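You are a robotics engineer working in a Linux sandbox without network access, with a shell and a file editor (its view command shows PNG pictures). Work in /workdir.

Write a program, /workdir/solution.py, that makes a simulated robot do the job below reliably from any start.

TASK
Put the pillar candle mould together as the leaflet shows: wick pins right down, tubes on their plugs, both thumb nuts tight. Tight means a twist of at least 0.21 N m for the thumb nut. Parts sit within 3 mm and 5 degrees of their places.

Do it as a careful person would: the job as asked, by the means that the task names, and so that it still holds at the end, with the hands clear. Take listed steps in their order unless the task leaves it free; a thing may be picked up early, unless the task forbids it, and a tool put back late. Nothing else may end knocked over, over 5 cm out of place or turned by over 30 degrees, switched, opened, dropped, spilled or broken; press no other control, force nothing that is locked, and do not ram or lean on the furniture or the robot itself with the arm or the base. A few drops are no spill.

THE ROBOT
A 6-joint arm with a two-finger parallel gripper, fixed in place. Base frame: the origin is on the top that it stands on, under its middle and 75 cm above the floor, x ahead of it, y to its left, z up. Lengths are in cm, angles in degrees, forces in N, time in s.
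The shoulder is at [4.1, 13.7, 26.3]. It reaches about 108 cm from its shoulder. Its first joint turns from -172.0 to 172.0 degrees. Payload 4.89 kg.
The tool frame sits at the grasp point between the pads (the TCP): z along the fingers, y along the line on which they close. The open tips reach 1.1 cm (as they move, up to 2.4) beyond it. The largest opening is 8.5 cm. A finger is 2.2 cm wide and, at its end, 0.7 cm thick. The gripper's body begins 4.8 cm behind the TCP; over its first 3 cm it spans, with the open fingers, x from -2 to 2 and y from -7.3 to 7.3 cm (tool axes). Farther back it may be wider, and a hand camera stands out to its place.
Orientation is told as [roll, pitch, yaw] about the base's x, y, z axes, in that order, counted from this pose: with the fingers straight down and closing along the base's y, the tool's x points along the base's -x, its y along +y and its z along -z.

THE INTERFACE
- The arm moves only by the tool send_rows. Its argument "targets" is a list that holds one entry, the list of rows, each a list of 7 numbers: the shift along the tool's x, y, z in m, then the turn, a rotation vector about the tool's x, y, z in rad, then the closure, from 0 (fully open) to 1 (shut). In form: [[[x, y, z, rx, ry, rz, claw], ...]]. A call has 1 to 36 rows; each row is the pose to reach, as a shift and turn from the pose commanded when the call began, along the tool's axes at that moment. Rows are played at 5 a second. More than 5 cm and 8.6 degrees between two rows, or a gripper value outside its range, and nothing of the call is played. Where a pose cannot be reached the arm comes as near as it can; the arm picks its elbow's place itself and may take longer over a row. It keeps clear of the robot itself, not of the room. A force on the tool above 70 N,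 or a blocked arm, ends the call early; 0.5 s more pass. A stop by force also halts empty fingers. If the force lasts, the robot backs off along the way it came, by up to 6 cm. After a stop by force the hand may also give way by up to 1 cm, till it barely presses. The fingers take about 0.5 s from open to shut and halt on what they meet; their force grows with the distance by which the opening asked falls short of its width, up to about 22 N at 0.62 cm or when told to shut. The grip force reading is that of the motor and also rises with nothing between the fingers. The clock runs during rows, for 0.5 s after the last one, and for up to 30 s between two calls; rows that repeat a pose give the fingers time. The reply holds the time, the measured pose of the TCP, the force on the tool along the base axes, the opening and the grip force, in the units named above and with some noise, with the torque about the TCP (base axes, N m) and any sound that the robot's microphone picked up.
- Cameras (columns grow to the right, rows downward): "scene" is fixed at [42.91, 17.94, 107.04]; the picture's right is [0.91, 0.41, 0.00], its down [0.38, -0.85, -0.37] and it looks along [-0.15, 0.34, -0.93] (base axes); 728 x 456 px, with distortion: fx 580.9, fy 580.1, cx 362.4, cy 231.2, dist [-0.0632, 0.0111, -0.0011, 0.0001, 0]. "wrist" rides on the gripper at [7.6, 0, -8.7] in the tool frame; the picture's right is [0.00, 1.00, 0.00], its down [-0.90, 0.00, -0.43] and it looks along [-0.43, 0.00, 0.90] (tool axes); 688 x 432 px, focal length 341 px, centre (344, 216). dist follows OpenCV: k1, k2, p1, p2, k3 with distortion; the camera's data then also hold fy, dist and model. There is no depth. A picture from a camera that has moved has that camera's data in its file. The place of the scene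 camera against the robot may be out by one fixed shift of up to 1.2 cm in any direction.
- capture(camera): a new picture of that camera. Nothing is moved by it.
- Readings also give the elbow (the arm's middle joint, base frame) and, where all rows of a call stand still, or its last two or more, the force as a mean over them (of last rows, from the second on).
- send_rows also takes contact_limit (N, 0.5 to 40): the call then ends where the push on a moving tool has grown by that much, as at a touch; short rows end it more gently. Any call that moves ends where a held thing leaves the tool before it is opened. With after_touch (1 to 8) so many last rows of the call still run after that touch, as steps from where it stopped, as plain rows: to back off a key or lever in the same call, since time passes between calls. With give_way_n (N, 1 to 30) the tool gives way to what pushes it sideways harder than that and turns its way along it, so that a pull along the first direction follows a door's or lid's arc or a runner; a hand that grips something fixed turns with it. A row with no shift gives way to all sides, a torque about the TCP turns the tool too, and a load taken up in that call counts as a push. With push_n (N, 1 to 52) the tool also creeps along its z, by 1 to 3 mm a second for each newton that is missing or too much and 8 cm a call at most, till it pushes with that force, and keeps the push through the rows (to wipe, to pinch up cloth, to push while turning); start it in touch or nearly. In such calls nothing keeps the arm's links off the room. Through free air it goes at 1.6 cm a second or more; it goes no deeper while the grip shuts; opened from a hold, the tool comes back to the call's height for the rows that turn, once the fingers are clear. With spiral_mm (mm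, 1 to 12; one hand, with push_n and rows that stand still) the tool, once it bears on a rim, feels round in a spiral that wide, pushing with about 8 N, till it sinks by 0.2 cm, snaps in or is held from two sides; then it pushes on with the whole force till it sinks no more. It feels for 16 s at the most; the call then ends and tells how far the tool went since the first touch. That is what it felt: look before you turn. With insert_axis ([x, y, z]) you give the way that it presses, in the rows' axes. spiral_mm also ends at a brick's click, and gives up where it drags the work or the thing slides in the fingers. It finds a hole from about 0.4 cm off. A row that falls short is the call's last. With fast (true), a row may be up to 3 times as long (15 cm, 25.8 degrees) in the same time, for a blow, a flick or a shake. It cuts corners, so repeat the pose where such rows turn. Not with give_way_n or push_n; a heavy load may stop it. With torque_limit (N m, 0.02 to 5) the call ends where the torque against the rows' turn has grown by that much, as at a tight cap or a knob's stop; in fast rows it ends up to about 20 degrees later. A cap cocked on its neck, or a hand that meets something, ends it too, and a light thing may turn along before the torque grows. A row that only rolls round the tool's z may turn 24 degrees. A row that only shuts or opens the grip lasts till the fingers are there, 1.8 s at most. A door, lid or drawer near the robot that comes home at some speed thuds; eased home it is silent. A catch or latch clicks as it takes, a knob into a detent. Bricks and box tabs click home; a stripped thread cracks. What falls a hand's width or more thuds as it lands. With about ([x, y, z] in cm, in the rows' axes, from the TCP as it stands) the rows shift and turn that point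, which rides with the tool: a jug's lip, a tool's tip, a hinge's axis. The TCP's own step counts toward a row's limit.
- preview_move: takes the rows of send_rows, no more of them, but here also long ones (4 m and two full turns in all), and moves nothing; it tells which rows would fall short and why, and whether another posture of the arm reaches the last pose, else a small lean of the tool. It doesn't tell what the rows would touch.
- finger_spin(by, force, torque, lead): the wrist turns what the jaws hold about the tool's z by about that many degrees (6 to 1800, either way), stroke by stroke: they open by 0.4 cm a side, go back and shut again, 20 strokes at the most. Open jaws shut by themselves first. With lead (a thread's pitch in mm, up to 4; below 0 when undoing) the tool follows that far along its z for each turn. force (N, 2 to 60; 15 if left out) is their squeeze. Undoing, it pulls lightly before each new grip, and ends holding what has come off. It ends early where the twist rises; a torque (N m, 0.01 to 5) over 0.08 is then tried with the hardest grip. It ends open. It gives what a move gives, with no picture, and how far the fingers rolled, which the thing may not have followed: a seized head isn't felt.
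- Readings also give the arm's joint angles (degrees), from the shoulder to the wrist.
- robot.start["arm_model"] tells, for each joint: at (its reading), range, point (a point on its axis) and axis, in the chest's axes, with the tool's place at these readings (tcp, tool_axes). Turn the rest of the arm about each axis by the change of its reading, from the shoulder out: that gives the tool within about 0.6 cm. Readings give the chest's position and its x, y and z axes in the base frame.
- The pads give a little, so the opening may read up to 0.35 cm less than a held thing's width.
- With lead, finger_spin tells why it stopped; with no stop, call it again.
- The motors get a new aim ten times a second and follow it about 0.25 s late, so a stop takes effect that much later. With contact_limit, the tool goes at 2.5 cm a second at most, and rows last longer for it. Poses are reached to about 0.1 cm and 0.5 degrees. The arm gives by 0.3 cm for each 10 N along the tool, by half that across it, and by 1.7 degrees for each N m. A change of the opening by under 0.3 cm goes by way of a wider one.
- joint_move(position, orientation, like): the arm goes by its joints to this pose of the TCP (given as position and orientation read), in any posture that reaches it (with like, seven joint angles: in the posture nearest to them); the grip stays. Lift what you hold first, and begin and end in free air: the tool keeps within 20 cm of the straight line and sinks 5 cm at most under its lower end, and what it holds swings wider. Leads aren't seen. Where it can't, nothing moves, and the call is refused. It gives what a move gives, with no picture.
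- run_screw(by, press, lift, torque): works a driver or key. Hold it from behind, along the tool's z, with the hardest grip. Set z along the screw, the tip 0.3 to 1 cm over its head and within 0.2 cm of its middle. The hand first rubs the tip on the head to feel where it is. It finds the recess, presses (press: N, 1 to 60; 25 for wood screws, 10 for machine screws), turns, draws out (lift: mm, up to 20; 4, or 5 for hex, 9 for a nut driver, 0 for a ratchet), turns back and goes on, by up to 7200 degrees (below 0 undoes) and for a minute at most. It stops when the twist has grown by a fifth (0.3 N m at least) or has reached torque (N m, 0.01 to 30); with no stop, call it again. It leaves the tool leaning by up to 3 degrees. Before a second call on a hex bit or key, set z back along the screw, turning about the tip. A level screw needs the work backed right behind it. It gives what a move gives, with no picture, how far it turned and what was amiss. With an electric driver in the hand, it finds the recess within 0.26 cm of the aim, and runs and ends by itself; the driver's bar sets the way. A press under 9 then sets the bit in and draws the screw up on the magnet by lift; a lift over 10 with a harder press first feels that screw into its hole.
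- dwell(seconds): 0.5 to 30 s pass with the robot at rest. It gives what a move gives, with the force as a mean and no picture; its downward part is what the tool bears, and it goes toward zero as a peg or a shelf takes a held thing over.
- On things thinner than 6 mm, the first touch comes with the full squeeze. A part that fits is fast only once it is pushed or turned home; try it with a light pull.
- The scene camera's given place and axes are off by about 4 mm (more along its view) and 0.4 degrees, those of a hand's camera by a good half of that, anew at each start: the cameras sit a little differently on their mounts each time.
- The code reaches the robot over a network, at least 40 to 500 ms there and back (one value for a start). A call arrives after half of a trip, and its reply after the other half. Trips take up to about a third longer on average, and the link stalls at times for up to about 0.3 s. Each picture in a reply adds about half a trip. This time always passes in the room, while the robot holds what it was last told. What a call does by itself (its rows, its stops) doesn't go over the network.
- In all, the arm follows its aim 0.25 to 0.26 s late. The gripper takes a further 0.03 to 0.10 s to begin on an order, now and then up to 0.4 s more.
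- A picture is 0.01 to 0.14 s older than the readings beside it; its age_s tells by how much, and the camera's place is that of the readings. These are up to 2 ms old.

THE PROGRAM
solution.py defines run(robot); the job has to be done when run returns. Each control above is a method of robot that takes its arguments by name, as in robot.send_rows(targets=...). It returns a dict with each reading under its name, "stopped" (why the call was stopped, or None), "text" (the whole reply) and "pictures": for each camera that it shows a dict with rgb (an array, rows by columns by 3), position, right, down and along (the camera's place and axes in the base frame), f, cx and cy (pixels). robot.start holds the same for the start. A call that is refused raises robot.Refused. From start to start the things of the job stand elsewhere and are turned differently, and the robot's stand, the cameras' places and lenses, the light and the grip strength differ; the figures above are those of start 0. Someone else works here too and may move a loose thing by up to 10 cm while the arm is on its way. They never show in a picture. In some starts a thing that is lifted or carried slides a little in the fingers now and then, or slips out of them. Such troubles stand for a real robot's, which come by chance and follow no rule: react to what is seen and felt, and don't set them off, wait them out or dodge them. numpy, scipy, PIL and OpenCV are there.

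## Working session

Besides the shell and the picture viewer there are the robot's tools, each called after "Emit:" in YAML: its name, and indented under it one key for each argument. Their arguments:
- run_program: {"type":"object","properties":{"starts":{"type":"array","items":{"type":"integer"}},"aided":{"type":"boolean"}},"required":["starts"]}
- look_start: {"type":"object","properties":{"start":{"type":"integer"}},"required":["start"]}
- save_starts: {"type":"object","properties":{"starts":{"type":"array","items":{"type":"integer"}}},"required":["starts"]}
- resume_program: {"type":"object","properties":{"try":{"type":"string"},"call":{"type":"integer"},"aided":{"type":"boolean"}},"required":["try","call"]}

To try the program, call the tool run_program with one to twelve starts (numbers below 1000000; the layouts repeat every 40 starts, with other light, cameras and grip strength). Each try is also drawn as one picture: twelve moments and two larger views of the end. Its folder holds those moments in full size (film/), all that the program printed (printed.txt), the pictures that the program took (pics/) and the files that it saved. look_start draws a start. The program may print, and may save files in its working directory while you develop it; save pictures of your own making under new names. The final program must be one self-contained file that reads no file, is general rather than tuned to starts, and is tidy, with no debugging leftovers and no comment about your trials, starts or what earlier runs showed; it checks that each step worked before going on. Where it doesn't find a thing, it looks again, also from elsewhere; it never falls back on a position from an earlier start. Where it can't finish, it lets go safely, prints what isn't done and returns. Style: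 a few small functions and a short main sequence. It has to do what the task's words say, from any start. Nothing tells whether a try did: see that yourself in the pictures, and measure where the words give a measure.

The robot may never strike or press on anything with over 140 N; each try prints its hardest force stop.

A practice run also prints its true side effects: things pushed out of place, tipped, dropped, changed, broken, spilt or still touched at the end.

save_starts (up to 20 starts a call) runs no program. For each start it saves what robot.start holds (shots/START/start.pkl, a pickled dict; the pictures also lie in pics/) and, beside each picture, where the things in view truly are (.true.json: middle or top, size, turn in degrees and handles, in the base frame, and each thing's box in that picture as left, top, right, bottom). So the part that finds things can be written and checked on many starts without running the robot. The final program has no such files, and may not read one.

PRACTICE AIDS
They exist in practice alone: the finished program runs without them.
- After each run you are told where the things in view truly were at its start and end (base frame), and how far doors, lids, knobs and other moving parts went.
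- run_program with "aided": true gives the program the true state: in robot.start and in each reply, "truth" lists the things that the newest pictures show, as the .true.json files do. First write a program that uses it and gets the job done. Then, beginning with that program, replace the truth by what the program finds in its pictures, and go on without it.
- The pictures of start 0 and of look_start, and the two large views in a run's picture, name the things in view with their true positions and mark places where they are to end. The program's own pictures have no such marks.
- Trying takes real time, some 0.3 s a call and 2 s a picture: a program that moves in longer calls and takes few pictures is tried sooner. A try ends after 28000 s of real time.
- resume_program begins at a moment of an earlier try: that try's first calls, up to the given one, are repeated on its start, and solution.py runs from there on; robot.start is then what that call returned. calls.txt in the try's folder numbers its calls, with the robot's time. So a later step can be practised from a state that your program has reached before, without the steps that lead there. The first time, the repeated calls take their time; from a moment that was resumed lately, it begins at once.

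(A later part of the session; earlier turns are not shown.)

Emit:
run_program:
  starts: [7,79,61,76,40,43,46,51,60,64,74,47]
  aided: true

```text
start 7: the program ran to its end; ended at 1118 s after 394 calls; force stops 0; side effects: none; picture: runs/034_start7/film.png
truly, at the start (base frame, cm): red sealing pad middle [22.0, -25.0, 1.9], turned -6.0 degrees; blue pouring plate middle [22.9, -15.5, 1.9], turned -6.0 degrees; wick pin middle [16.4, -85.4, 6.1], turned -84.0 degrees; mould tube middle [4.2, -59.4, 3.8], turned -168.0 degrees; wick pin middle [21.4, -84.9, 6.1], turned -84.0 degrees; mould tube middle [28.0, -74.6, 3.8], turned -9.0 degrees; wick pin middle [26.3, -84.3, 6.1], turned -84.0 degrees; mould tube middle [36.3, -76.3, 3.8], turned 52.0 degrees; thumb nut middle [37.2, -52.3, 0.9], turned 73.0 degrees; thumb nut middle [34.0, -66.4, 0.9], turned 162.0 degrees; leaflet middle [53.2, -49.6, 13.3], turned -90.0 degrees; plate rest middle [22.5, -20.2, 0.6], turned -96.0 degrees; mould base middle [22.8, -49.6, 6.2], turned -90.0 degrees
truly, at the end (base frame, cm): red sealing pad middle [22.8, -49.4, 2.9], turned -90.0 degrees; blue pouring plate middle [22.8, -49.4, 10.9], turned -90.0 degrees; wick pin middle [22.6, -49.4, 6.1], turned -77.0 degrees; mould tube middle [22.9, -43.1, 6.5], turned 176.0 degrees; wick pin middle [22.8, -43.4, 6.1], turned -31.0 degrees; mould tube middle [22.9, -49.4, 6.5], turned -24.0 degrees; wick pin middle [23.0, -55.6, 6.1], turned -120.0 degrees; mould tube middle [22.8, -55.6, 6.5], turned 36.0 degrees; thumb nut middle [22.9, -39.2, 11.6], turned 48.0 degrees; thumb nut middle [22.8, -59.6, 11.6], turned 114.0 degrees; mould base middle [22.8, -49.4, 6.2], turned -90.0 degrees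; leaflet middle [53.2, -49.6, 13.3], turned -90.0 degrees; plate rest middle [22.4, -20.2, 0.6], turned -96.0 degrees
Trying again: the arm did not get there (stopped in row 18: the held thing left the tool; the commanded pose is now the measured one).
Trying again: the arm did not get there (stopped in row 15: the held thing left the tool; the commanded pose is now the measured one).
The mould is together and both thumb nuts are tight.
!! TROUBLE in insert the arm did not get there (stopped in row 18: the held thing left the tool; the commanded pose is now the measured one)
!! TROUBLE in lay_down the arm did not get there (stopped in row 15: the held thing left the tool; the commanded pose is now the measured one)

start 79: the program ran to its end; ended at 909 s after 346 calls; force stops 0; side effects: none; picture: runs/034_start79/film.png
truly, at the start (base frame, cm): red sealing pad middle [3.4, 34.9, 1.9], turned 139.0 degrees; blue pouring plate middle [-6.3, 29.6, 1.9], turned -36.0 degrees; wick pin middle [40.7, 81.8, 6.1], turned 75.0 degrees; mould tube middle [48.3, 59.2, 3.8], turned -97.0 degrees; wick pin middle [35.9, 83.1, 6.1], turned 75.0 degrees; mould tube middle [35.4, 54.9, 3.8], turned 57.0 degrees; wick pin middle [31.1, 84.4, 6.1], turned 75.0 degrees; mould tube middle [30.0, 69.3, 3.8], turned 13.0 degrees; thumb nut middle [19.4, 66.7, 0.9], turned -17.0 degrees; thumb nut middle [24.2, 72.3, 0.9], turned 62.0 degrees; mould base middle [19.0, 51.2, 6.2], turned 45.0 degrees; plate rest middle [0.3, 31.4, 0.6], turned 49.0 degrees
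truly, at the end (base frame, cm): red sealing pad middle [18.9, 51.0, 2.9], turned -135.0 degrees; blue pouring plate middle [18.9, 51.0, 10.9], turned 45.0 degrees; wick pin middle [23.5, 55.4, 6.1], turned 75.0 degrees; mould tube middle [23.3, 55.3, 6.5], turned -82.0 degrees; wick pin middle [18.9, 51.0, 6.1], turned 72.0 degrees; mould tube middle [14.5, 46.6, 6.6], turned 57.0 degrees; wick pin middle [14.5, 46.6, 6.1], turned 119.0 degrees; mould tube middle [18.9, 51.0, 6.5], turned 28.0 degrees; thumb nut middle [11.6, 43.8, 11.6], turned -20.0 degrees; thumb nut middle [26.1, 58.2, 11.6], turned -9.0 degrees; mould base middle [18.9, 51.0, 6.2], turned 45.0 degrees; plate rest middle [0.3, 31.4, 0.6], turned 49.0 degrees; leaflet middle [-2.0, 73.4, 13.3], turned 44.0 degrees
Trying again: the pin slid in the fingers.
The mould is together and both thumb nuts are tight.
!! TROUBLE in pick the pin slid in the fingers

start 61: the program ran to its end; ended at 485 s after 287 calls; force stops 0; side effects: none; picture: runs/034_start61/film.png
truly, at the start (base frame, cm): red sealing pad middle [2.3, 36.2, 1.9], turned 115.0 degrees; blue pouring plate middle [-14.9, 36.0, 1.3], turned -46.0 degrees; wick pin middle [42.6, 76.2, 6.1], turned 83.0 degrees; mould tube middle [43.8, 57.8, 3.8], turned 115.0 degrees; wick pin middle [37.6, 76.8, 6.1], turned 83.0 degrees; mould tube middle [30.6, 66.9, 3.8], turned 64.0 degrees; wick pin middle [32.7, 77.5, 6.1], turned 83.0 degrees; mould tube middle [21.0, 86.2, 3.8], turned -53.0 degrees; thumb nut middle [5.8, 55.5, 0.9], turned -8.0 degrees; thumb nut middle [18.6, 67.0, 0.9], turned 144.0 degrees; mould base middle [19.0, 51.2, 6.2], turned 45.0 degrees
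truly, at the end (base frame, cm): red sealing pad middle [18.9, 51.2, 2.9], turned 45.0 degrees; blue pouring plate middle [-14.9, 36.1, 1.3], turned -47.0 degrees; wick pin middle [18.8, 51.1, 6.1], turned 75.0 degrees; mould tube middle [43.8, 57.8, 3.8], turned 115.0 degrees; wick pin middle [14.8, 46.8, 6.1], turned 125.0 degrees; mould tube middle [30.6, 66.9, 3.8], turned 64.0 degrees; wick pin middle [38.0, 77.0, 2.8], turned 88.0 degrees; mould tube middle [21.0, 86.2, 3.8], turned -53.0 degrees; thumb nut middle [5.8, 55.5, 0.9], turned -8.0 degrees; thumb nut middle [18.6, 67.0, 0.9], turned 144.0 degrees; mould base middle [19.0, 51.2, 6.2], turned 45.0 degrees; leaflet middle [-0.7, 70.7, 13.3], turned 44.0 degrees; plate rest middle [-1.9, 34.2, 0.6], turned 25.0 degrees; pin block middle [37.6, 76.8, 1.3], turned 83.0 degrees
Trying again: the pin slid in the fingers.
Trying again: the pin slid in the fingers.
Trying again: the pin is not in the fingers.
Trying again: the fingers met something on the way to the pin.
Trying again: the fingers met something on the way to the pin.
Trying again: the fingers met something on the way to the pin.
Trying again: the pin is not in the fingers.
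Trying again: the pin is not in the fingers.
Trying again: the pin is not in the fingers.
Trying again: the fingers met something on the way to the pin.
Stopped: the pin could not be fitted. Parts not fitted: pin, tube, tube, tube, plate, nut, nut. The thumb nuts are not tight.
!! TROUBLE in pick the pin slid in the fingers
!! TROUBLE in pick the pin slid in the fingers
!! TROUBLE in pick the pin is not in the fingers
!! TROUBLE in pick the fingers met something on the way to the pin
!! TROUBLE in pick the fingers met something on the way to the pin
!! TROUBLE in pick the fingers met something on the way to the pin
!! TROUBLE in pick the pin is not in the fingers
!! TROUBLE in pick the pin is not in the fingers
!! TROUBLE in pick the pin is not in the fingers
!! TROUBLE in pick the fingers met something on the way to the pin

start 76: the program ran to its end; ended at 1124 s after 455 calls; force stops 0; side effects: none; picture: runs/034_start76/film.png
truly, at the start (base frame, cm): red sealing pad middle [40.3, -39.6, 1.4], turned 110.0 degrees; blue pouring plate middle [20.9, -13.4, 1.6], turned -82.0 degrees; wick pin middle [18.9, -89.1, 6.1], turned -60.0 degrees; mould tube middle [-1.9, -64.4, 3.8], turned -17.0 degrees; wick pin middle [23.2, -86.6, 6.1], turned -60.0 degrees; mould tube middle [20.5, -71.1, 3.8], turned -88.0 degrees; wick pin middle [27.5, -84.1, 6.1], turned -60.0 degrees; mould tube middle [40.3, -74.1, 3.8], turned -118.0 degrees; thumb nut middle [38.5, -62.0, 0.9], turned 18.0 degrees; thumb nut middle [33.4, -68.0, 0.9], turned 147.0 degrees; plate rest middle [30.8, -24.4, 0.6], turned -90.0 degrees; leaflet middle [58.2, -49.6, 13.3], turned -90.0 degrees
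truly, at the end (base frame, cm): red sealing pad middle [27.8, -49.4, 2.9], turned 90.0 degrees; blue pouring plate middle [27.8, -49.4, 10.9], turned -90.0 degrees; wick pin middle [27.6, -49.5, 6.1], turned -54.0 degrees; mould tube middle [27.9, -55.6, 6.5], turned 103.0 degrees; wick pin middle [27.6, -43.4, 6.1], turned -30.0 degrees; mould tube middle [27.8, -43.1, 6.5], turned -88.0 degrees; wick pin middle [27.8, -55.8, 6.1], turned -31.0 degrees; mould tube middle [27.8, -49.4, 6.5], turned -103.0 degrees; thumb nut middle [27.8, -59.6, 11.6], turned -102.0 degrees; thumb nut middle [27.7, -39.2, 11.6], turned 121.0 degrees; mould base middle [27.8, -49.4, 6.2], turned -90.0 degrees; plate rest middle [30.8, -24.4, 0.6], turned -90.0 degrees; leaflet middle [58.2, -49.6, 13.3], turned -90.0 degrees
Trying again: the arm did not get there (stopped in row 19: the held thing left the tool; the commanded pose is now the measured one).
Trying again: the pin is not in the fingers.
Trying again: the arm did not get there (stopped in row 11: the held thing left the tool; the commanded pose is now the measured one).
Trying again: the arm did not get there (stopped in row 8: the held thing left the tool; the commanded pose is now the measured one).
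Trying again: the arm did not get there (stopped in row 8: the held thing left the tool; the commanded pose is now the measured one).
The mould is together and both thumb nuts are tight.
!! TROUBLE in insert the arm did not get there (stopped in row 19: the held thing left the tool; the commanded pose is now the measured one)
!! TROUBLE in see_in_hand the pin is not in the fingers
!! TROUBLE in insert the arm did not get there (stopped in row 11: the held thing left the tool; the commanded pose is now the measured one)
!! TROUBLE in lay_down the arm did not get there (stopped in row 8: the held thing left the tool; the commanded pose is now the measured one)
!! TROUBLE in insert the arm did not get there (stopped in row 8: the held thing left the tool; the commanded pose is now the measured one)

start 40: the program ran to its end; ended at 901 s after 331 calls; force stops 0; side effects: none; picture: runs/034_start40/film.png
truly, at the start (base frame, cm): red sealing pad middle [2.0, 36.5, 1.9], turned 134.0 degrees; blue pouring plate middle [-15.5, 32.3, 1.7], turned -10.0 degrees; wick pin middle [47.5, 68.7, 6.1], turned 43.0 degrees; mould tube middle [45.8, 60.5, 3.8], turned 116.0 degrees; wick pin middle [44.1, 72.4, 6.1], turned 43.0 degrees; mould tube middle [32.7, 50.8, 3.8], turned 124.0 degrees; wick pin middle [40.7, 76.1, 6.1], turned 43.0 degrees; mould tube middle [33.7, 80.6, 3.8], turned 75.0 degrees; thumb nut middle [10.9, 59.1, 0.9], turned 108.0 degrees; thumb nut middle [17.3, 65.6, 0.9], turned -169.0 degrees; leaflet middle [-1.9, 69.4, 13.3], turned 48.0 degrees; plate rest middle [-1.4, 33.2, 0.6], turned 44.0 degrees; mould base middle [19.0, 51.2, 6.2], turned 45.0 degrees
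truly, at the end (base frame, cm): red sealing pad middle [18.9, 51.1, 2.9], turned 45.0 degrees; blue pouring plate middle [18.9, 51.1, 10.9], turned 45.0 degrees; wick pin middle [23.2, 55.2, 6.1], turned 46.0 degrees; mould tube middle [18.9, 51.0, 6.5], turned 131.0 degrees; wick pin middle [14.5, 46.4, 6.1], turned -15.0 degrees; mould tube middle [14.5, 46.6, 6.5], turned 124.0 degrees; wick pin middle [19.1, 51.2, 6.1], turned 45.0 degrees; mould tube middle [23.3, 55.5, 6.5], turned 90.0 degrees; thumb nut middle [11.8, 43.8, 11.6], turned 87.0 degrees; thumb nut middle [26.1, 58.3, 11.6], turned 131.0 degrees; mould base middle [18.9, 51.0, 6.2], turned 45.0 degrees; plate rest middle [-1.4, 33.2, 0.6], turned 44.0 degrees; leaflet middle [-1.9, 69.4, 13.3], turned 48.0 degrees
The mould is together and both thumb nuts are tight.

start 43: the program ran to its end; ended at 965 s after 348 calls; force stops 0; side effects: none; picture: runs/034_start43/film.png
truly, at the start (base frame, cm): red sealing pad middle [39.8, -31.8, 1.5], turned 95.0 degrees; blue pouring plate middle [25.3, -4.2, 0.7], turned -72.0 degrees; wick pin middle [21.2, -76.8, 6.1], turned -89.0 degrees; mould tube middle [24.5, -65.8, 3.8], turned -26.0 degrees; wick pin middle [26.2, -76.7, 6.1], turned -89.0 degrees; mould tube middle [32.3, -62.1, 3.8], turned -61.0 degrees; wick pin middle [31.2, -76.6, 6.1], turned -89.0 degrees; mould tube middle [43.4, -74.2, 3.8], turned 173.0 degrees; thumb nut middle [40.7, -51.4, 0.9], turned 52.0 degrees; thumb nut middle [40.8, -62.4, 0.9], turned 91.0 degrees; mould base middle [27.8, -44.6, 6.2], turned -90.0 degrees; leaflet middle [55.5, -48.6, 13.3], turned -90.0 degrees; pin block middle [26.3, -76.6, 1.3], turned -89.0 degrees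; plate rest middle [31.4, -18.7, 0.6], turned -85.0 degrees
truly, at the end (base frame, cm): red sealing pad middle [27.7, -44.4, 2.9], turned -90.0 degrees; blue pouring plate middle [27.8, -44.4, 10.9], turned -90.0 degrees; wick pin middle [27.6, -50.4, 6.1], turned -80.0 degrees; mould tube middle [27.8, -44.3, 6.5], turned -13.0 degrees; wick pin middle [27.8, -38.4, 6.1], turned -11.0 degrees; mould tube middle [27.7, -38.1, 6.5], turned -60.0 degrees; wick pin middle [27.9, -44.3, 6.1], turned -110.0 degrees; mould tube middle [27.8, -50.5, 6.5], turned -171.0 degrees; thumb nut middle [27.7, -34.2, 11.6], turned 19.0 degrees; thumb nut middle [27.7, -54.6, 11.6], turned 37.0 degrees; mould base middle [27.7, -44.4, 6.2], turned -90.0 degrees; plate rest middle [31.4, -18.7, 0.6], turned -85.0 degrees; leaflet middle [55.5, -48.6, 13.3], turned -90.0 degrees
The mould is together and both thumb nuts are tight.

start 46: the program ran to its end; ended at 984 s after 329 calls; force stops 0; side effects: none; picture: runs/034_start46/film.png
truly, at the start (base frame, cm): red sealing pad middle [28.1, -28.8, 1.9], turned 1.0 degrees; blue pouring plate middle [39.7, -13.7, 1.5], turned 177.0 degrees; wick pin middle [28.6, -87.5, 6.1], turned -75.0 degrees; mould tube middle [21.1, -71.5, 3.8], turned -124.0 degrees; wick pin middle [33.5, -86.2, 6.1], turned -75.0 degrees; mould tube middle [29.5, -68.5, 3.8], turned 36.0 degrees; wick pin middle [38.3, -84.8, 6.1], turned -75.0 degrees; mould tube middle [36.3, -76.9, 3.8], turned 10.0 degrees; thumb nut middle [41.2, -40.5, 0.9], turned -21.0 degrees; thumb nut middle [40.1, -62.7, 0.9], turned -7.0 degrees; mould base middle [27.8, -49.6, 6.2], turned -90.0 degrees; leaflet middle [56.2, -49.8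, 13.3], turned -91.0 degrees; plate rest middle [28.0, -24.0, 0.6], turned -89.0 degrees
truly, at the end (base frame, cm): red sealing pad middle [27.8, -49.4, 2.9], turned -89.0 degrees; blue pouring plate middle [27.8, -49.4, 10.9], turned -90.0 degrees; wick pin middle [27.6, -55.6, 6.1], turned -75.0 degrees; mould tube middle [27.7, -49.5, 6.5], turned -108.0 degrees; wick pin middle [27.6, -49.6, 6.1], turned -75.0 degrees; mould tube middle [27.7, -43.2, 6.5], turned 37.0 degrees; wick pin middle [27.7, -43.5, 6.1], turned 0.0 degrees; mould tube middle [27.9, -55.6, 6.5], turned 21.0 degrees; thumb nut middle [27.7, -39.2, 11.6], turned -58.0 degrees; thumb nut middle [27.8, -59.6, 11.6], turned -56.0 degrees; mould base middle [27.8, -49.4, 6.2], turned -90.0 degrees; plate rest middle [28.0, -24.1, 0.6], turned -89.0 degrees; leaflet middle [56.2, -49.8, 13.3], turned -91.0 degrees
The mould is together and both thumb nuts are tight.

start 51: the program ran to its end; ended at 1020 s after 397 calls; force stops 0; side effects: none; picture: runs/034_start51/film.png
truly, at the start (base frame, cm): red sealing pad middle [25.5, -25.5, 1.9], turned 5.0 degrees; wick pin middle [20.1, -74.1, 6.1], turned -86.0 degrees; mould tube middle [11.9, -68.1, 3.8], turned -48.0 degrees; wick pin middle [25.1, -73.8, 6.1], turned -86.0 degrees; mould tube middle [19.2, -63.5, 3.8], turned 14.0 degrees; wick pin middle [30.1, -73.4, 6.1], turned -86.0 degrees; mould tube middle [28.3, -62.7, 3.8], turned 42.0 degrees; thumb nut middle [35.1, -44.4, 0.9], turned -159.0 degrees; thumb nut middle [36.2, -56.1, 0.9], turned -99.0 degrees
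truly, at the end (base frame, cm): red sealing pad middle [22.7, -44.4, 2.9], turned -90.0 degrees; blue pouring plate middle [22.6, -44.4, 10.9], turned -90.0 degrees; wick pin middle [22.6, -44.6, 6.1], turned -90.0 degrees; mould tube middle [22.6, -50.6, 6.5], turned -34.0 degrees; wick pin middle [22.7, -38.4, 6.1], turned -31.0 degrees; mould tube middle [22.7, -44.4, 6.5], turned 44.0 degrees; wick pin middle [22.6, -50.8, 6.1], turned -90.0 degrees; mould tube middle [22.6, -38.2, 6.5], turned 42.0 degrees; thumb nut middle [22.7, -34.2, 11.6], turned 165.0 degrees; thumb nut middle [22.6, -54.6, 11.6], turned -160.0 degrees; mould base middle [22.6, -44.4, 6.2], turned -90.0 degrees; plate rest middle [25.1, -20.9, 0.6], turned -85.0 degrees; leaflet middle [50.3, -37.8, 13.3], turned -92.0 degrees
Trying again: the arm did not get there (out of reach).
Trying again: the arm did not get there (out of reach).
The mould is together and both thumb nuts are tight.
!! TROUBLE in locate the arm did not get there (out of reach)
!! TROUBLE in locate the arm did not get there (out of reach)

start 60: the program ran to its end; ended at 916 s after 346 calls; force stops 0; side effects: none; picture: runs/034_start60/film.png
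truly, at the start (base frame, cm): red sealing pad middle [41.0, 5.3, 1.9], turned -124.0 degrees; blue pouring plate middle [20.6, 13.6, 0.7], turned 2.0 degrees; wick pin middle [73.5, -41.5, 6.1], turned -35.0 degrees; mould tube middle [52.6, -29.9, 3.8], turned 113.0 degrees; wick pin middle [76.4, -37.5, 6.1], turned -35.0 degrees; mould tube middle [68.7, -30.9, 3.8], turned 104.0 degrees; wick pin middle [79.3, -33.4, 6.1], turned -35.0 degrees; mould tube middle [82.3, -20.9, 3.8], turned 158.0 degrees; thumb nut middle [57.3, -6.5, 0.9], turned -77.0 degrees; thumb nut middle [74.2, -24.1, 0.9], turned 126.0 degrees; mould base middle [51.2, -11.9, 6.2], turned -45.0 degrees; plate rest middle [35.5, 8.1, 0.6], turned -45.0 degrees
truly, at the end (base frame, cm): red sealing pad middle [51.1, -11.8, 2.9], turned -44.0 degrees; blue pouring plate middle [51.1, -11.9, 10.9], turned -45.0 degrees; wick pin middle [55.6, -16.4, 6.1], turned -30.0 degrees; mould tube middle [46.6, -7.5, 6.6], turned 114.0 degrees; wick pin middle [51.0, -12.0, 6.1], turned -30.0 degrees; mould tube middle [51.1, -11.8, 6.5], turned 121.0 degrees; wick pin middle [46.8, -7.7, 6.1], turned 15.0 degrees; mould tube middle [55.5, -16.2, 6.5], turned 173.0 degrees; thumb nut middle [43.8, -4.7, 11.6], turned -82.0 degrees; thumb nut middle [58.3, -19.0, 11.6], turned 59.0 degrees; mould base middle [51.0, -11.9, 6.2], turned -45.0 degrees; plate rest middle [35.5, 8.1, 0.6], turned -45.0 degrees; leaflet middle [72.6, 9.1, 13.3], turned -46.0 degrees
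The mould is together and both thumb nuts are tight.

start 64: the program ran to its end; ended at 942 s after 330 calls; force stops 0; side effects: none; picture: runs/034_start64/film.png
truly, at the start (base frame, cm): red sealing pad middle [22.5, -25.7, 1.9], turned -3.0 degrees; wick pin middle [31.0, -78.9, 6.1], turned -81.0 degrees; mould tube middle [6.8, -59.8, 3.8], turned -173.0 degrees; wick pin middle [36.0, -78.0, 6.1], turned -81.0 degrees; mould tube middle [18.5, -66.6, 3.8], turned -90.0 degrees; wick pin middle [40.9, -77.2, 6.1], turned -81.0 degrees; mould tube middle [31.4, -66.1, 3.8], turned -57.0 degrees; thumb nut middle [36.6, -40.1, 0.9], turned -90.0 degrees; thumb nut middle [32.5, -52.1, 0.9], turned 21.0 degrees
truly, at the end (base frame, cm): red sealing pad middle [22.7, -44.4, 2.9], turned -90.0 degrees; blue pouring plate middle [22.8, -44.4, 10.9], turned -90.0 degrees; wick pin middle [22.7, -37.9, 6.1], turned -150.0 degrees; mould tube middle [22.7, -38.1, 6.5], turned 157.0 degrees; wick pin middle [22.7, -44.6, 6.1], turned -75.0 degrees; mould tube middle [22.7, -44.4, 6.5], turned -105.0 degrees; wick pin middle [22.5, -50.7, 6.1], turned -75.0 degrees; mould tube middle [22.7, -50.6, 6.5], turned -73.0 degrees; thumb nut middle [22.7, -54.6, 11.6], turned 152.0 degrees; thumb nut middle [22.7, -34.2, 11.6], turned -8.0 degrees; mould base middle [22.7, -44.4, 6.2], turned -90.0 degrees; plate rest middle [22.7, -21.0, 0.6], turned -93.0 degrees; leaflet middle [53.2, -44.6, 13.3], turned -90.0 degrees
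The mould is together and both thumb nuts are tight.

start 74: the program ran to its end; ended at 932 s after 353 calls; force stops 0; side effects: none; picture: runs/034_start74/film.png
truly, at the start (base frame, cm): red sealing pad middle [18.5, -27.8, 1.9], turned -12.0 degrees; blue pouring plate middle [21.5, -12.0, 1.3], turned 112.0 degrees; wick pin middle [19.7, -82.4, 6.1], turned -101.0 degrees; mould tube middle [6.7, -57.1, 3.8], turned -99.0 degrees; wick pin middle [24.6, -83.3, 6.1], turned -101.0 degrees; mould tube middle [16.2, -70.7, 3.8], turned 93.0 degrees; wick pin middle [29.5, -84.2, 6.1], turned -101.0 degrees; mould tube middle [31.4, -74.6, 3.8], turned -39.0 degrees; thumb nut middle [31.8, -64.6, 0.9], turned -167.0 degrees; thumb nut middle [32.2, -57.7, 0.9], turned -89.0 degrees; leaflet middle [52.2, -50.1, 13.3], turned -90.0 degrees
truly, at the end (base frame, cm): red sealing pad middle [22.8, -49.4, 2.9], turned -90.0 degrees; blue pouring plate middle [22.8, -49.4, 10.9], turned 90.0 degrees; wick pin middle [22.6, -43.4, 6.1], turned -150.0 degrees; mould tube middle [22.7, -43.2, 6.6], turned -99.0 degrees; wick pin middle [22.5, -49.4, 6.1], turned -105.0 degrees; mould tube middle [22.7, -49.4, 6.5], turned 77.0 degrees; wick pin middle [22.8, -55.8, 6.1], turned -106.0 degrees; mould tube middle [22.8, -55.5, 6.5], turned -53.0 degrees; thumb nut middle [22.8, -59.6, 11.6], turned 122.0 degrees; thumb nut middle [22.7, -39.2, 11.7], turned -88.0 degrees; mould base middle [22.8, -49.4, 6.2], turned -90.0 degrees; plate rest middle [19.5, -23.3, 0.6], turned -101.0 degrees; leaflet middle [52.2, -50.1, 13.3], turned -90.0 degrees
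The mould is together and both thumb nuts are tight.

start 47: the program ran to its end; ended at 926 s after 348 calls; force stops 0; side effects: none; picture: runs/034_start47/film.png
truly, at the start (base frame, cm): red sealing pad middle [22.0, -25.0, 1.9], turned -6.0 degrees; blue pouring plate middle [22.9, -15.5, 1.9], turned -6.0 degrees; wick pin middle [16.4, -85.4, 6.1], turned -84.0 degrees; mould tube middle [4.2, -59.4, 3.8], turned -168.0 degrees; wick pin middle [21.4, -84.9, 6.1], turned -84.0 degrees; mould tube middle [28.0, -74.6, 3.8], turned -9.0 degrees; wick pin middle [26.3, -84.3, 6.1], turned -84.0 degrees; mould tube middle [36.3, -76.3, 3.8], turned 52.0 degrees; thumb nut middle [37.2, -52.3, 0.9], turned 73.0 degrees; thumb nut middle [34.0, -66.4, 0.9], turned 162.0 degrees; leaflet middle [53.2, -49.6, 13.3], turned -90.0 degrees; mould base middle [22.8, -49.6, 6.2], turned -90.0 degrees
truly, at the end (base frame, cm): red sealing pad middle [22.8, -49.5, 2.9], turned -91.0 degrees; blue pouring plate middle [22.8, -49.5, 10.9], turned -91.0 degrees; wick pin middle [22.5, -55.7, 6.1], turned -90.0 degrees; mould tube middle [22.9, -43.3, 6.5], turned 175.0 degrees; wick pin middle [22.7, -49.6, 6.1], turned -91.0 degrees; mould tube middle [22.9, -49.5, 6.5], turned -24.0 degrees; wick pin middle [22.9, -43.4, 6.1], turned -15.0 degrees; mould tube middle [22.7, -55.6, 6.5], turned 36.0 degrees; thumb nut middle [23.0, -39.2, 11.6], turned 3.0 degrees; thumb nut middle [22.7, -59.6, 11.6], turned 106.0 degrees; mould base middle [22.8, -49.4, 6.2], turned -91.0 degrees; leaflet middle [53.2, -49.6, 13.3], turned -90.0 degrees; plate rest middle [22.5, -20.3, 0.6], turned -96.0 degrees
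Trying again: the arm did not get there (stopped in row 5: the held thing left the tool; the commanded pose is now the measured one).
The mould is together and both thumb nuts are tight.
!! TROUBLE in pick the arm did not get there (stopped in row 5: the held thing left the tool; the commanded pose is now the measured one)
```

```bash
cd /workdir; ./sm 034_start61 | cut -c1-1200; grep -n "TROUBLE\|grasp pin\|TRUE pin\|saw.*pin\|<pick" runs/034_start61/log.txt | sed -n '60,175p' | sed 's/<fetch//; s/Tq \[[^]]*\]//' | cut -c1-210
```

```text
== 034_start61:  0.56 pad; inhand pin [ -0.09 0. -12.5 ][0. 0.2 0. ] d3.72 #58 !! TROUBLE in pick the pin slid in the fingers -1.29 inhand pin [ 0.08 0. -12.95][ 0. -0.1 0. ] d4.07 #83 !! TROUBLE in pick the pin slid in the fingers -1.30 !! TROUBLE in pick the pin is not in the fingers -0.14 BAD pin #136 -0.03 pressed -0.03 -0.01 BAD pin #163 -0.06 pressed -0.06 !! TROUBLE in pick the fingers met something on the way to the pin !! TROUBLE in pick the fingers met something on the way to the pin !! TROUBLE in pick the fingers met something on the way to the pin -0.01 !! TROUBLE in pick the pin is not in the fingers !! TROUBLE in pick the pin is not in the fingers !! TROUBLE in pick the pin is not in the fingers !! TROUBLE in pick the fingers met something on the way to the pin
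195:   grasp pin (32.65 77.45 0.60 y172.5 t0.0) held [-0.    0.   -8.81][ 0. -0.  0.] room 9.3 clear 3.39 wrist 15.5
196:  #102 follow<pick 173.6 [32.68, 77.39, 14.98] [0.1, -0.3, -7.6] F [1.0, 0.5, 0.0]  gap 1.59 mF[0.22, -0.13, -0.4]
197:  #103 feel<pick 176.8 [32.66, 77.57, 9.57] [-0.2, 0.2, -7.6] F [0.1, 0.0, 0.3]  gap 1.59
198:  #104 settle<pick 177.8 [32.58, 77.43, 9.47] [-0.2, 0.2, -7.6] F [0.8, 0.9, 0.1]  gap 1.59
199:  #105 shut_on<pick 180.8 [32.57, 77.43, 9.44] [-0.2, 0.2, -7.1] F [-0.2, -0.5, 0.0]  gap 0.0 mF[-0.02, -0.04, 0.01]
200:!! TROUBLE in pick the pin is not in the fingers
206:   saw block(37.63 76.76 0.00 y172.5 t0.0) tube(30.66 66.84 0.00 y-0.0 t0.0) tube(20.99 86.17 0.00 y-0.0 t0.0) nut(18.62 66.96 0.00 y-0.0 t0.0) pin(42.59 76.11 0.60 y172.5 t0.0) pin(37.63 76.76 0.60 y172.5 
212:   grasp pin (37.63 76.76 0.60 y172.5 t0.0) held [-0.    0.   -8.81][ 0. -0.  0.] room 8.2 clear 3.39 wrist 15.5
215:   saw block(37.54 76.78 0.00 y172.6 t0.0) tube(30.60 66.83 0.00 y-0.0 t0.0) tube(43.85 57.77 -0.00 y0.0 t0.0) pin(42.50 76.13 0.60 y172.6 t0.0) pin(37.54 76.78 0.60 y172.6 t0.0) pin(32.58 77.42 0.60 y172.6
217:   grasp pin (37.54 76.78 0.60 y172.6 t0.0) held [ 0.    0.   -8.81][ 0. -0.  0.] room 8.2 clear 3.39 wrist 15.5
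218:  #118 follow<pick 197.8 [37.51, 76.85, 15.04] [-0.1, -0.1, -7.4] F [-0.2, -0.5, -0.1]  gap 1.6 mF[-0.11, -0.24, -0.27]
219:  #119 feel<pick 201.0 [37.47, 76.85, 9.57] [0.2, 0.1, -7.4] F [-1.3, 0.0, 0.3]  gap 1.6
220:  #120 settle<pick 202.0 [37.6, 76.8, 9.41] [0.3, 0.1, -7.4] F [-0.4, 0.1, 0.1]  gap 1.6
221:  #121 shut_on<pick 209.7 [37.6, 76.8, 9.4] [0.2, 0.1, -7.4] F [0.5, 0.2, 0.9]  gap 0.38 mF[-0.13, -0.17, 0.04]
222:    TRUE pin [37.8, 76.8, 6.1] y 82.0 t 3 [0.6, 11.6]
223:  #122 follow<pick 211.1 [37.45, 76.89, 12.42] [-0.1, -0.1, -7.4] F [0.0, 0.7, -0.3]  gap 0.38 mF[0.0, -0.16, -0.08]
224:    TRUE pin [42.6, 76.2, 6.1] y 82.0 t 0 [0.6, 11.6]
225:    TRUE pin [37.7, 76.8, 9.1] y 80.0 t 2 [3.6, 14.6]
226:  #123 look<see_in_hand<pick taken
231:    TRUE pin [14.9, 46.8, 23.5] y 132.0 t 2 [18.0, 29.0]
235:    TRUE pin [14.7, 47.2, 9.4] y 132.0 t 2 [3.9, 14.9]
237:    TRUE pin [14.8, 47.1, 9.4] y 132.0 t 2 [3.9, 14.9]
239:    TRUE pin [14.8, 47.0, 9.4] y 132.0 t 2 [3.9, 15.0]
241:    TRUE pin [14.8, 47.0, 6.1] y 125.0 t 3 [0.6, 11.6]
245:    TRUE pin [14.7, 46.8, 6.1] y 125.0 t 2 [0.6, 11.6]
260:   grasp pin (42.50 76.13 0.60 y172.6 t0.0) held [-0.    0.   -8.81][ 0. -0.  0.] room 6.8 clear 4.39 wrist 17.1
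263:   saw block(37.56 76.79 0.00 y172.5 t0.0) pin(42.52 76.13 0.60 y172.5 t0.0) pin(43.54 78.33 0.20 y0.0 t90.0)
265:   grasp pin (42.52 76.13 0.60 y172.5 t0.0) held [ 0.    0.   -8.81][ 0. -0.  0.] room 6.8 clear 4.39 wrist 18.3
266:  #146 follow<pick 257.7 [42.36, 76.16, 14.99] [0.2, -0.1, 52.8] F [0.5, 0.0, 0.7]  gap 1.56 mF[0.21, 0.0, -0.03]
267:  #147 feel<pick 260.9 [42.52, 76.27, 9.6] [0.2, -0.1, 52.3] F [-0.6, 0.3, -0.8]  gap 1.56
268:  #148 settle<pick 261.9 [42.53, 76.1, 9.42] [0.2, -0.1, 52.3] F [-0.4, 0.1, 0.6]  gap 1.56
269:  #149 shut_on<pick 263.7 [42.53, 76.1, 9.41] [0.2, 0.0, 52.3] F [-0.2, -0.3, 0.2]  gap 0.39 mF[0.23, -0.08, 0.05]
270:  #150 follow<pick 265.1 [42.52, 76.22, 12.26] [-0.2, 0.3, 52.3] F [0.4, 0.3, -1.0]  gap 0.39 mF[-0.52, -0.37, -0.03]
271:    TRUE pin [42.6, 76.3, 9.0] y 82.0 t 1 [3.5, 14.5]
272:    TRUE pin [38.1, 77.6, 2.8] y 90.0 t 90 [2.6, 3.0]
274:  #151 look<see_in_hand<pick taken
279:    TRUE pin [19.0, 50.8, 23.6] y 76.0 t 0 [18.1, 29.1]
283:    TRUE pin [19.0, 51.4, 9.4] y 75.0 t 0 [3.9, 14.9]
285:    TRUE pin [19.1, 51.2, 9.4] y 75.0 t 0 [3.9, 14.9]
287:    TRUE pin [19.1, 51.2, 6.1] y 75.0 t 1 [0.6, 11.6]
288:    TRUE pin [14.8, 46.8, 6.1] y 125.0 t 2 [0.6, 11.6]
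292:    TRUE pin [18.8, 51.1, 6.1] y 75.0 t 2 [0.6, 11.6]
309:   saw block(37.60 76.82 0.00 y172.6 t0.0) tube(30.61 66.83 0.00 y-0.0 t0.0) pin(43.99 77.42 0.20 y0.0 t90.0)
316:   grasp pin (43.67 77.59 2.86 y-179.6 t89.5) held [-8.2   0.   -0.61][ 0. 90.  0.] room 8.6 clear -1.47 wrist 2.7
317:  #178 follow<pick 317.7 [40.89, 77.22, 9.16] [44.9, 0.5, 0.5] F [-0.3, -0.2, 1.2]  gap 1.59 mF[-0.1, -0.19, 0.07]
318:  #179 feel<pick 320.5 [40.99, 77.18, 5.41] [45.0, 0.4, 0.5] F [1.1, 1.1, 2.4]  gap 1.59 stopped in row 11 TOUCH
319:!! TROUBLE in pick the fingers met something on the way to the pin
321:    TRUE pin [38.0, 77.6, 2.8] y 90.0 t 90 [2.6, 3.0]
325:   saw block(37.58 76.84 0.00 y172.5 t0.0) tube(30.62 66.87 0.00 y-0.0 t0.0) tube(43.85 57.80 -0.00 y0.0 t0.0) pin(44.15 77.64 0.20 y0.0 t90.0)
333:   saw block(37.59 76.80 0.00 y172.5 t0.0) tube(30.60 66.85 0.00 y-0.0 t0.0) pin(44.08 77.59 0.20 y0.0 t90.0)
338:   grasp pin (43.58 77.58 2.67 y179.9 t88.3) held [-8.2   0.   -0.61][ 0. 90.  0.] room 8.5 clear -1.62 wrist 2.6
339:  #194 follow<pick 342.9 [40.6, 77.09, 8.63] [45.0, 1.7, -0.1] F [-0.3, 0.0, 0.2]  gap 1.58 mF[-0.15, 0.26, -0.34]
340:  #195 feel<pick 345.4 [40.83, 77.25, 5.33] [45.1, 1.7, -0.1] F [-0.6, 0.7, 2.5]  gap 1.58 stopped in row 10 TOUCH
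341:    TRUE pin [38.0, 77.6, 2.8] y -91.0 t 90 [2.5, 3.0]
342:!! TROUBLE in pick the fingers met something on the way to the pin
344:    TRUE pin [38.0, 77.5, 2.8] y -91.0 t 90 [2.6, 3.0]
348:   saw block(37.57 76.89 0.00 y172.8 t0.0) tube(30.59 66.89 0.00 y-0.0 t0.0) nut(18.56 67.02 0.00 y-0.0 t0.0) pin(43.55 77.37 0.20 y0.0 t90.0)
356:   saw block(37.60 76.82 0.00 y172.6 t0.0) tube(30.60 66.84 0.00 y-0.0 t0.0) pin(44.02 77.52 0.20 y0.0 t90.0)
361:   grasp pin (43.59 77.43 2.61 y178.9 t88.1) held [-8.2   0.   -0.61][ 0. 90.  0.] room 8.6 clear -1.67 wrist 2.6
362:  #210 follow<pick 367.7 [40.94, 77.03, 8.79] [45.0, 1.8, -1.1] F [-0.4, 0.2, 0.0]  gap 1.6 mF[0.15, 0.42, -0.2]
363:  #211 feel<pick 370.2 [40.83, 77.21, 5.44] [45.0, 1.8, -1.1] F [-0.3, 0.7, -0.4]  gap 1.6 stopped in row 10 TOUCH
364:!! TROUBLE in pick the fingers met something on the way to the pin
366:    TRUE pin [38.0, 77.5, 2.8] y -92.0 t 90 [2.6, 3.0]
370:   saw block(37.60 76.85 0.00 y172.8 t0.0) tube(30.61 66.88 0.00 y-0.0 t0.0) nut(18.60 67.00 0.00 y-0.0 t0.0) pin(43.46 77.31 0.20 y0.0 t90.0)
378:   saw block(37.61 76.83 0.00 y172.6 t0.0) tube(30.61 66.84 0.00 y-0.0 t0.0) pin(33.11 77.67 0.20 y178.0 t90.0)
383:   grasp pin (32.71 77.65 3.06 y178.2 t90.4) held [-8.2   0.   -0.61][ 0. 90.  0.] room 0.2 clear -1.07 wrist 16.3
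384:  #226 follow<pick 392.1 [40.88, 77.61, 9.54] [-14.7, 0.3, -1.9] F [-0.4, -0.3, 0.3]  gap 1.65 mF[0.14, 0.31, -0.36]
385:  #227 feel<pick 394.9 [40.95, 77.64, 5.27] [-15.2, 0.2, -1.9] F [-0.3, 0.1, 1.6]  gap 1.65 stopped in row 11 TOUCH
386:  #228 lower_to<pick 396.1 [40.95, 77.64, 5.27] [-15.2, 0.1, -1.9] F [-0.2, 0.2, 2.5]  gap 1.6 mF[-0.41, -0.19, 1.81]
388:  #229 shut_on<pick 398.2 [40.96, 77.66, 5.24] [-15.2, 0.1, -1.4] F [-0.1, 0.1, 2.9]  gap 0.03 mF[-0.29, -0.26, 2.36]
389:    TRUE pin [38.0, 77.1, 2.8] y -92.0 t 90 [2.5, 3.1]
391:!! TROUBLE in pick the pin is not in the fingers
393:    TRUE pin [38.0, 77.1, 2.8] y 88.0 t 90 [2.5, 3.0]
399:   saw block(37.63 76.88 0.00 y173.2 t0.0) tube(30.62 66.89 0.00 y-0.0 t0.0) tube(20.97 86.21 0.00 y-0.0 t0.0) nut(18.59 67.02 0.00 y-0.0 t0.0) pin(37.63 76.88 0.60 y173.2 t0.0) pin(32.67 77.47 0.60 y173.2 
405:   grasp pin (37.63 76.88 0.60 y173.2 t0.0) held [ 0.    0.   -8.81][ 0. -0.  0.] room 8.1 clear 3.39 wrist 15.5
408:   saw block(37.63 76.84 0.00 y173.2 t0.0) tube(30.63 66.85 0.00 y-0.0 t0.0) tube(43.88 57.77 -0.00 y0.0 t0.0) pin(37.63 76.84 0.60 y173.2 t0.0) pin(32.66 77.44 0.60 y173.2 t0.0) pin(35.01 77.11 0.20 y178.0
410:   grasp pin (37.63 76.84 0.60 y173.2 t0.0) held [ 0.    0.   -8.81][ 0. -0.  0.] room 8.1 clear 3.39 wrist 15.5
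411:  #242 follow<pick 415.6 [37.54, 76.72, 15.04] [0.1, -0.1, -7.0] F [-0.9, -0.9, 0.4]  gap 1.62 mF[-0.3, -0.08, -0.09]
412:  #243 feel<pick 418.8 [37.67, 77.04, 9.57] [0.1, -0.1, -7.0] F [-0.6, 0.2, 0.1]  gap 1.62
413:  #244 settle<pick 419.8 [37.63, 76.81, 9.49] [0.1, -0.1, -7.0] F [0.3, 0.0, -0.2]  gap 1.62
414:  #245 shut_on<pick 422.2 [37.63, 76.8, 9.47] [0.1, -0.1, -6.5] F [-0.2, -0.5, 0.5]  gap 0.01 mF[0.11, -0.05, 0.02]
415:!! TROUBLE in pick the pin is not in the fingers
421:   saw block(37.63 76.87 0.00 y173.1 t0.0) tube(30.64 66.89 0.00 y-0.0 t0.0) tube(43.87 57.83 -0.00 y0.0 t0.0) tube(20.99 86.21 0.00 y-0.0 t0.0) nut(18.65 67.01 0.00 y-0.0 t0.0) pin(42.60 76.27 0.60 y173.1 
427:   grasp pin (42.60 76.27 0.60 y173.1 t0.0) held [-0.    0.   -8.81][ 0. -0.  0.] room 6.6 clear 3.39 wrist 15.5
430:   saw block(37.59 76.85 0.00 y173.2 t0.0) tube(43.83 57.80 -0.00 y0.0 t0.0) pin(42.56 76.25 0.60 y173.2 t0.0) pin(37.59 76.85 0.60 y173.2 t0.0) pin(32.63 77.45 0.60 y173.2 t0.0) pin(33.28 77.18 0.20 y178.0
432:   grasp pin (42.56 76.25 0.60 y173.2 t0.0) held [-0.    0.   -8.81][ 0. -0.  0.] room 6.6 clear 3.39 wrist 15.5
433:  #258 follow<pick 439.2 [42.57, 76.22, 15.08] [0.0, -0.1, -6.6] F [0.1, -0.5, -0.8]  gap 1.64 mF[0.08, -0.05, -0.53]
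434:  #259 feel<pick 442.6 [42.38, 76.35, 9.5] [0.0, -0.1, -7.1] F [-0.4, -0.4, -0.9]  gap 1.64
435:  #260 settle<pick 443.6 [42.57, 76.18, 9.39] [-0.1, -0.1, -7.1] F [0.2, 0.8, -0.5]  gap 1.64
436:  #261 shut_on<pick 446.2 [42.59, 76.2, 9.46] [0.0, -0.1, -7.1] F [-0.4, -0.3, 0.3]  gap 0.03 mF[0.02, -0.17, 0.05]
437:!! TROUBLE in pick the pin is not in the fingers
443:   saw block(37.59 76.88 0.00 y173.3 t0.0) tube(43.83 57.81 -0.00 y0.0 t0.0) tube(30.59 66.87 0.00 y-0.0 t0.0) pin(42.56 76.29 0.60 y173.3 t0.0) pin(37.59 76.88 0.60 y173.3 t0.0) pin(32.63 77.46 0.60 y173.3
451:   saw block(37.62 76.82 0.00 y173.3 t0.0) tube(30.60 66.81 0.00 y-0.0 t0.0) pin(42.58 76.23 0.60 y173.3 t0.0) pin(37.62 76.82 0.60 y173.3 t0.0) pin(32.99 77.24 0.20 y178.0 t90.0)
456:   grasp pin (32.55 77.24 2.82 y-2.1 t89.8) held [-7.66  0.    2.33][  0. 111.   0.] room 4.3 clear -1.82 wrist 8.8
457:  #277 follow<pick 468.8 [40.49, 77.0, 9.07] [-16.2, -20.6, 4.0] F [0.5, -0.8, -0.3]  gap 1.65 mF[-0.08, -0.6, -0.35]
458:  #278 feel<pick 471.4 [40.47, 77.21, 5.51] [-16.2, -20.6, 3.4] F [-1.1, 0.6, 1.1]  gap 1.65 stopped in row 10 TOUCH
459:!! TROUBLE in pick the fingers met something on the way to the pin
461:    TRUE pin [38.0, 77.0, 2.8] y 88.0 t 90 [2.6, 3.0]
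465:   saw block(37.63 76.84 0.00 y173.2 t0.0) tube(30.64 66.86 0.00 y-0.0 t0.0) tube(43.89 57.79 -0.00 y0.0 t0.0) pin(37.63 76.84 0.60 y173.2 t0.0) pin(33.23 77.24 0.20 y178.0 t90.0)
```

```bash
cd /workdir && grep -B5 "TROUBLE" runs/034_start51/log.txt | cut -c1-330
```

```text
  #203 can_follow<feasible<best_option would fall short: row 24, 25, 26 (row 24: the arm would meet the robot's body; short by 0.3 cm and 0.0 degrees; another posture of the arm reaches the last pose)
  #204 can_follow<feasible<best_option would fall short: row 21, 22, 23, 24, 25, 26, 27, 28, 29, 30, 31, 32, 33 (row 21: the arm would meet the robot's body; short by 2.1 cm and 0.0 degrees; another posture of the arm reaches the last pose)
  #205 can_follow<feasible<best_option every row is in reach
   grasp plate (23.95 -1.97 -0.29 y103.7 t1.4) held [-0.58  0.   -3.81][  0. -35.   0.] room 3.2 clear 1.48 wrist 7.8
  #206 follow<locate<fetch 415.8 [24.65, -4.53, 15.27] [1.9, 35.2, -75.0] F [-0.1, -0.3, 0.3] Tq [0.03, -0.01, 0.03] gap 8.54 out of reach, approached as far as the arm can: row 18 (row 18: the arm would meet the robot's body; short by 2.0 cm and 0.0 degrees)
!! TROUBLE in locate the arm did not get there (out of reach)
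--
  #216 can_follow<feasible<best_option would fall short: row 17, 18, 19, 20, 21, 22, 23, 24, 25, 26, 27, 28, 29, 30, 31, 32, 33 (row 17: the arm would meet the robot's body; short by 1.7 cm and 2.0 degrees; no clear posture reaches the last pose from here; it does with the tool turned by [-3.0, 12.
  #217 can_follow<feasible<best_option would fall short: row 24, 25, 26, 32, 33 (row 24: the arm would meet the robot's body; short by 1.1 cm and 0.0 degrees; another posture of the arm reaches the last pose)
  #218 can_follow<feasible<best_option every row is in reach
   grasp plate (23.93 -2.30 -0.05 y103.3 t1.4) held [-0.74  0.   -3.62][  0. -35.   0.] room 3.0 clear 1.48 wrist 11.0
  #219 follow<locate<fetch 432.8 [24.37, -4.76, 16.16] [1.8, 34.9, -75.3] F [-0.9, 0.7, -0.2] Tq [-0.01, -0.01, 0.03] gap 8.54 out of reach, approached as far as the arm can: row 14 (row 14: the arm would meet the robot's body; short by 2.6 cm and 0.0 degrees)
!! TROUBLE in locate the arm did not get there (out of reach)
```

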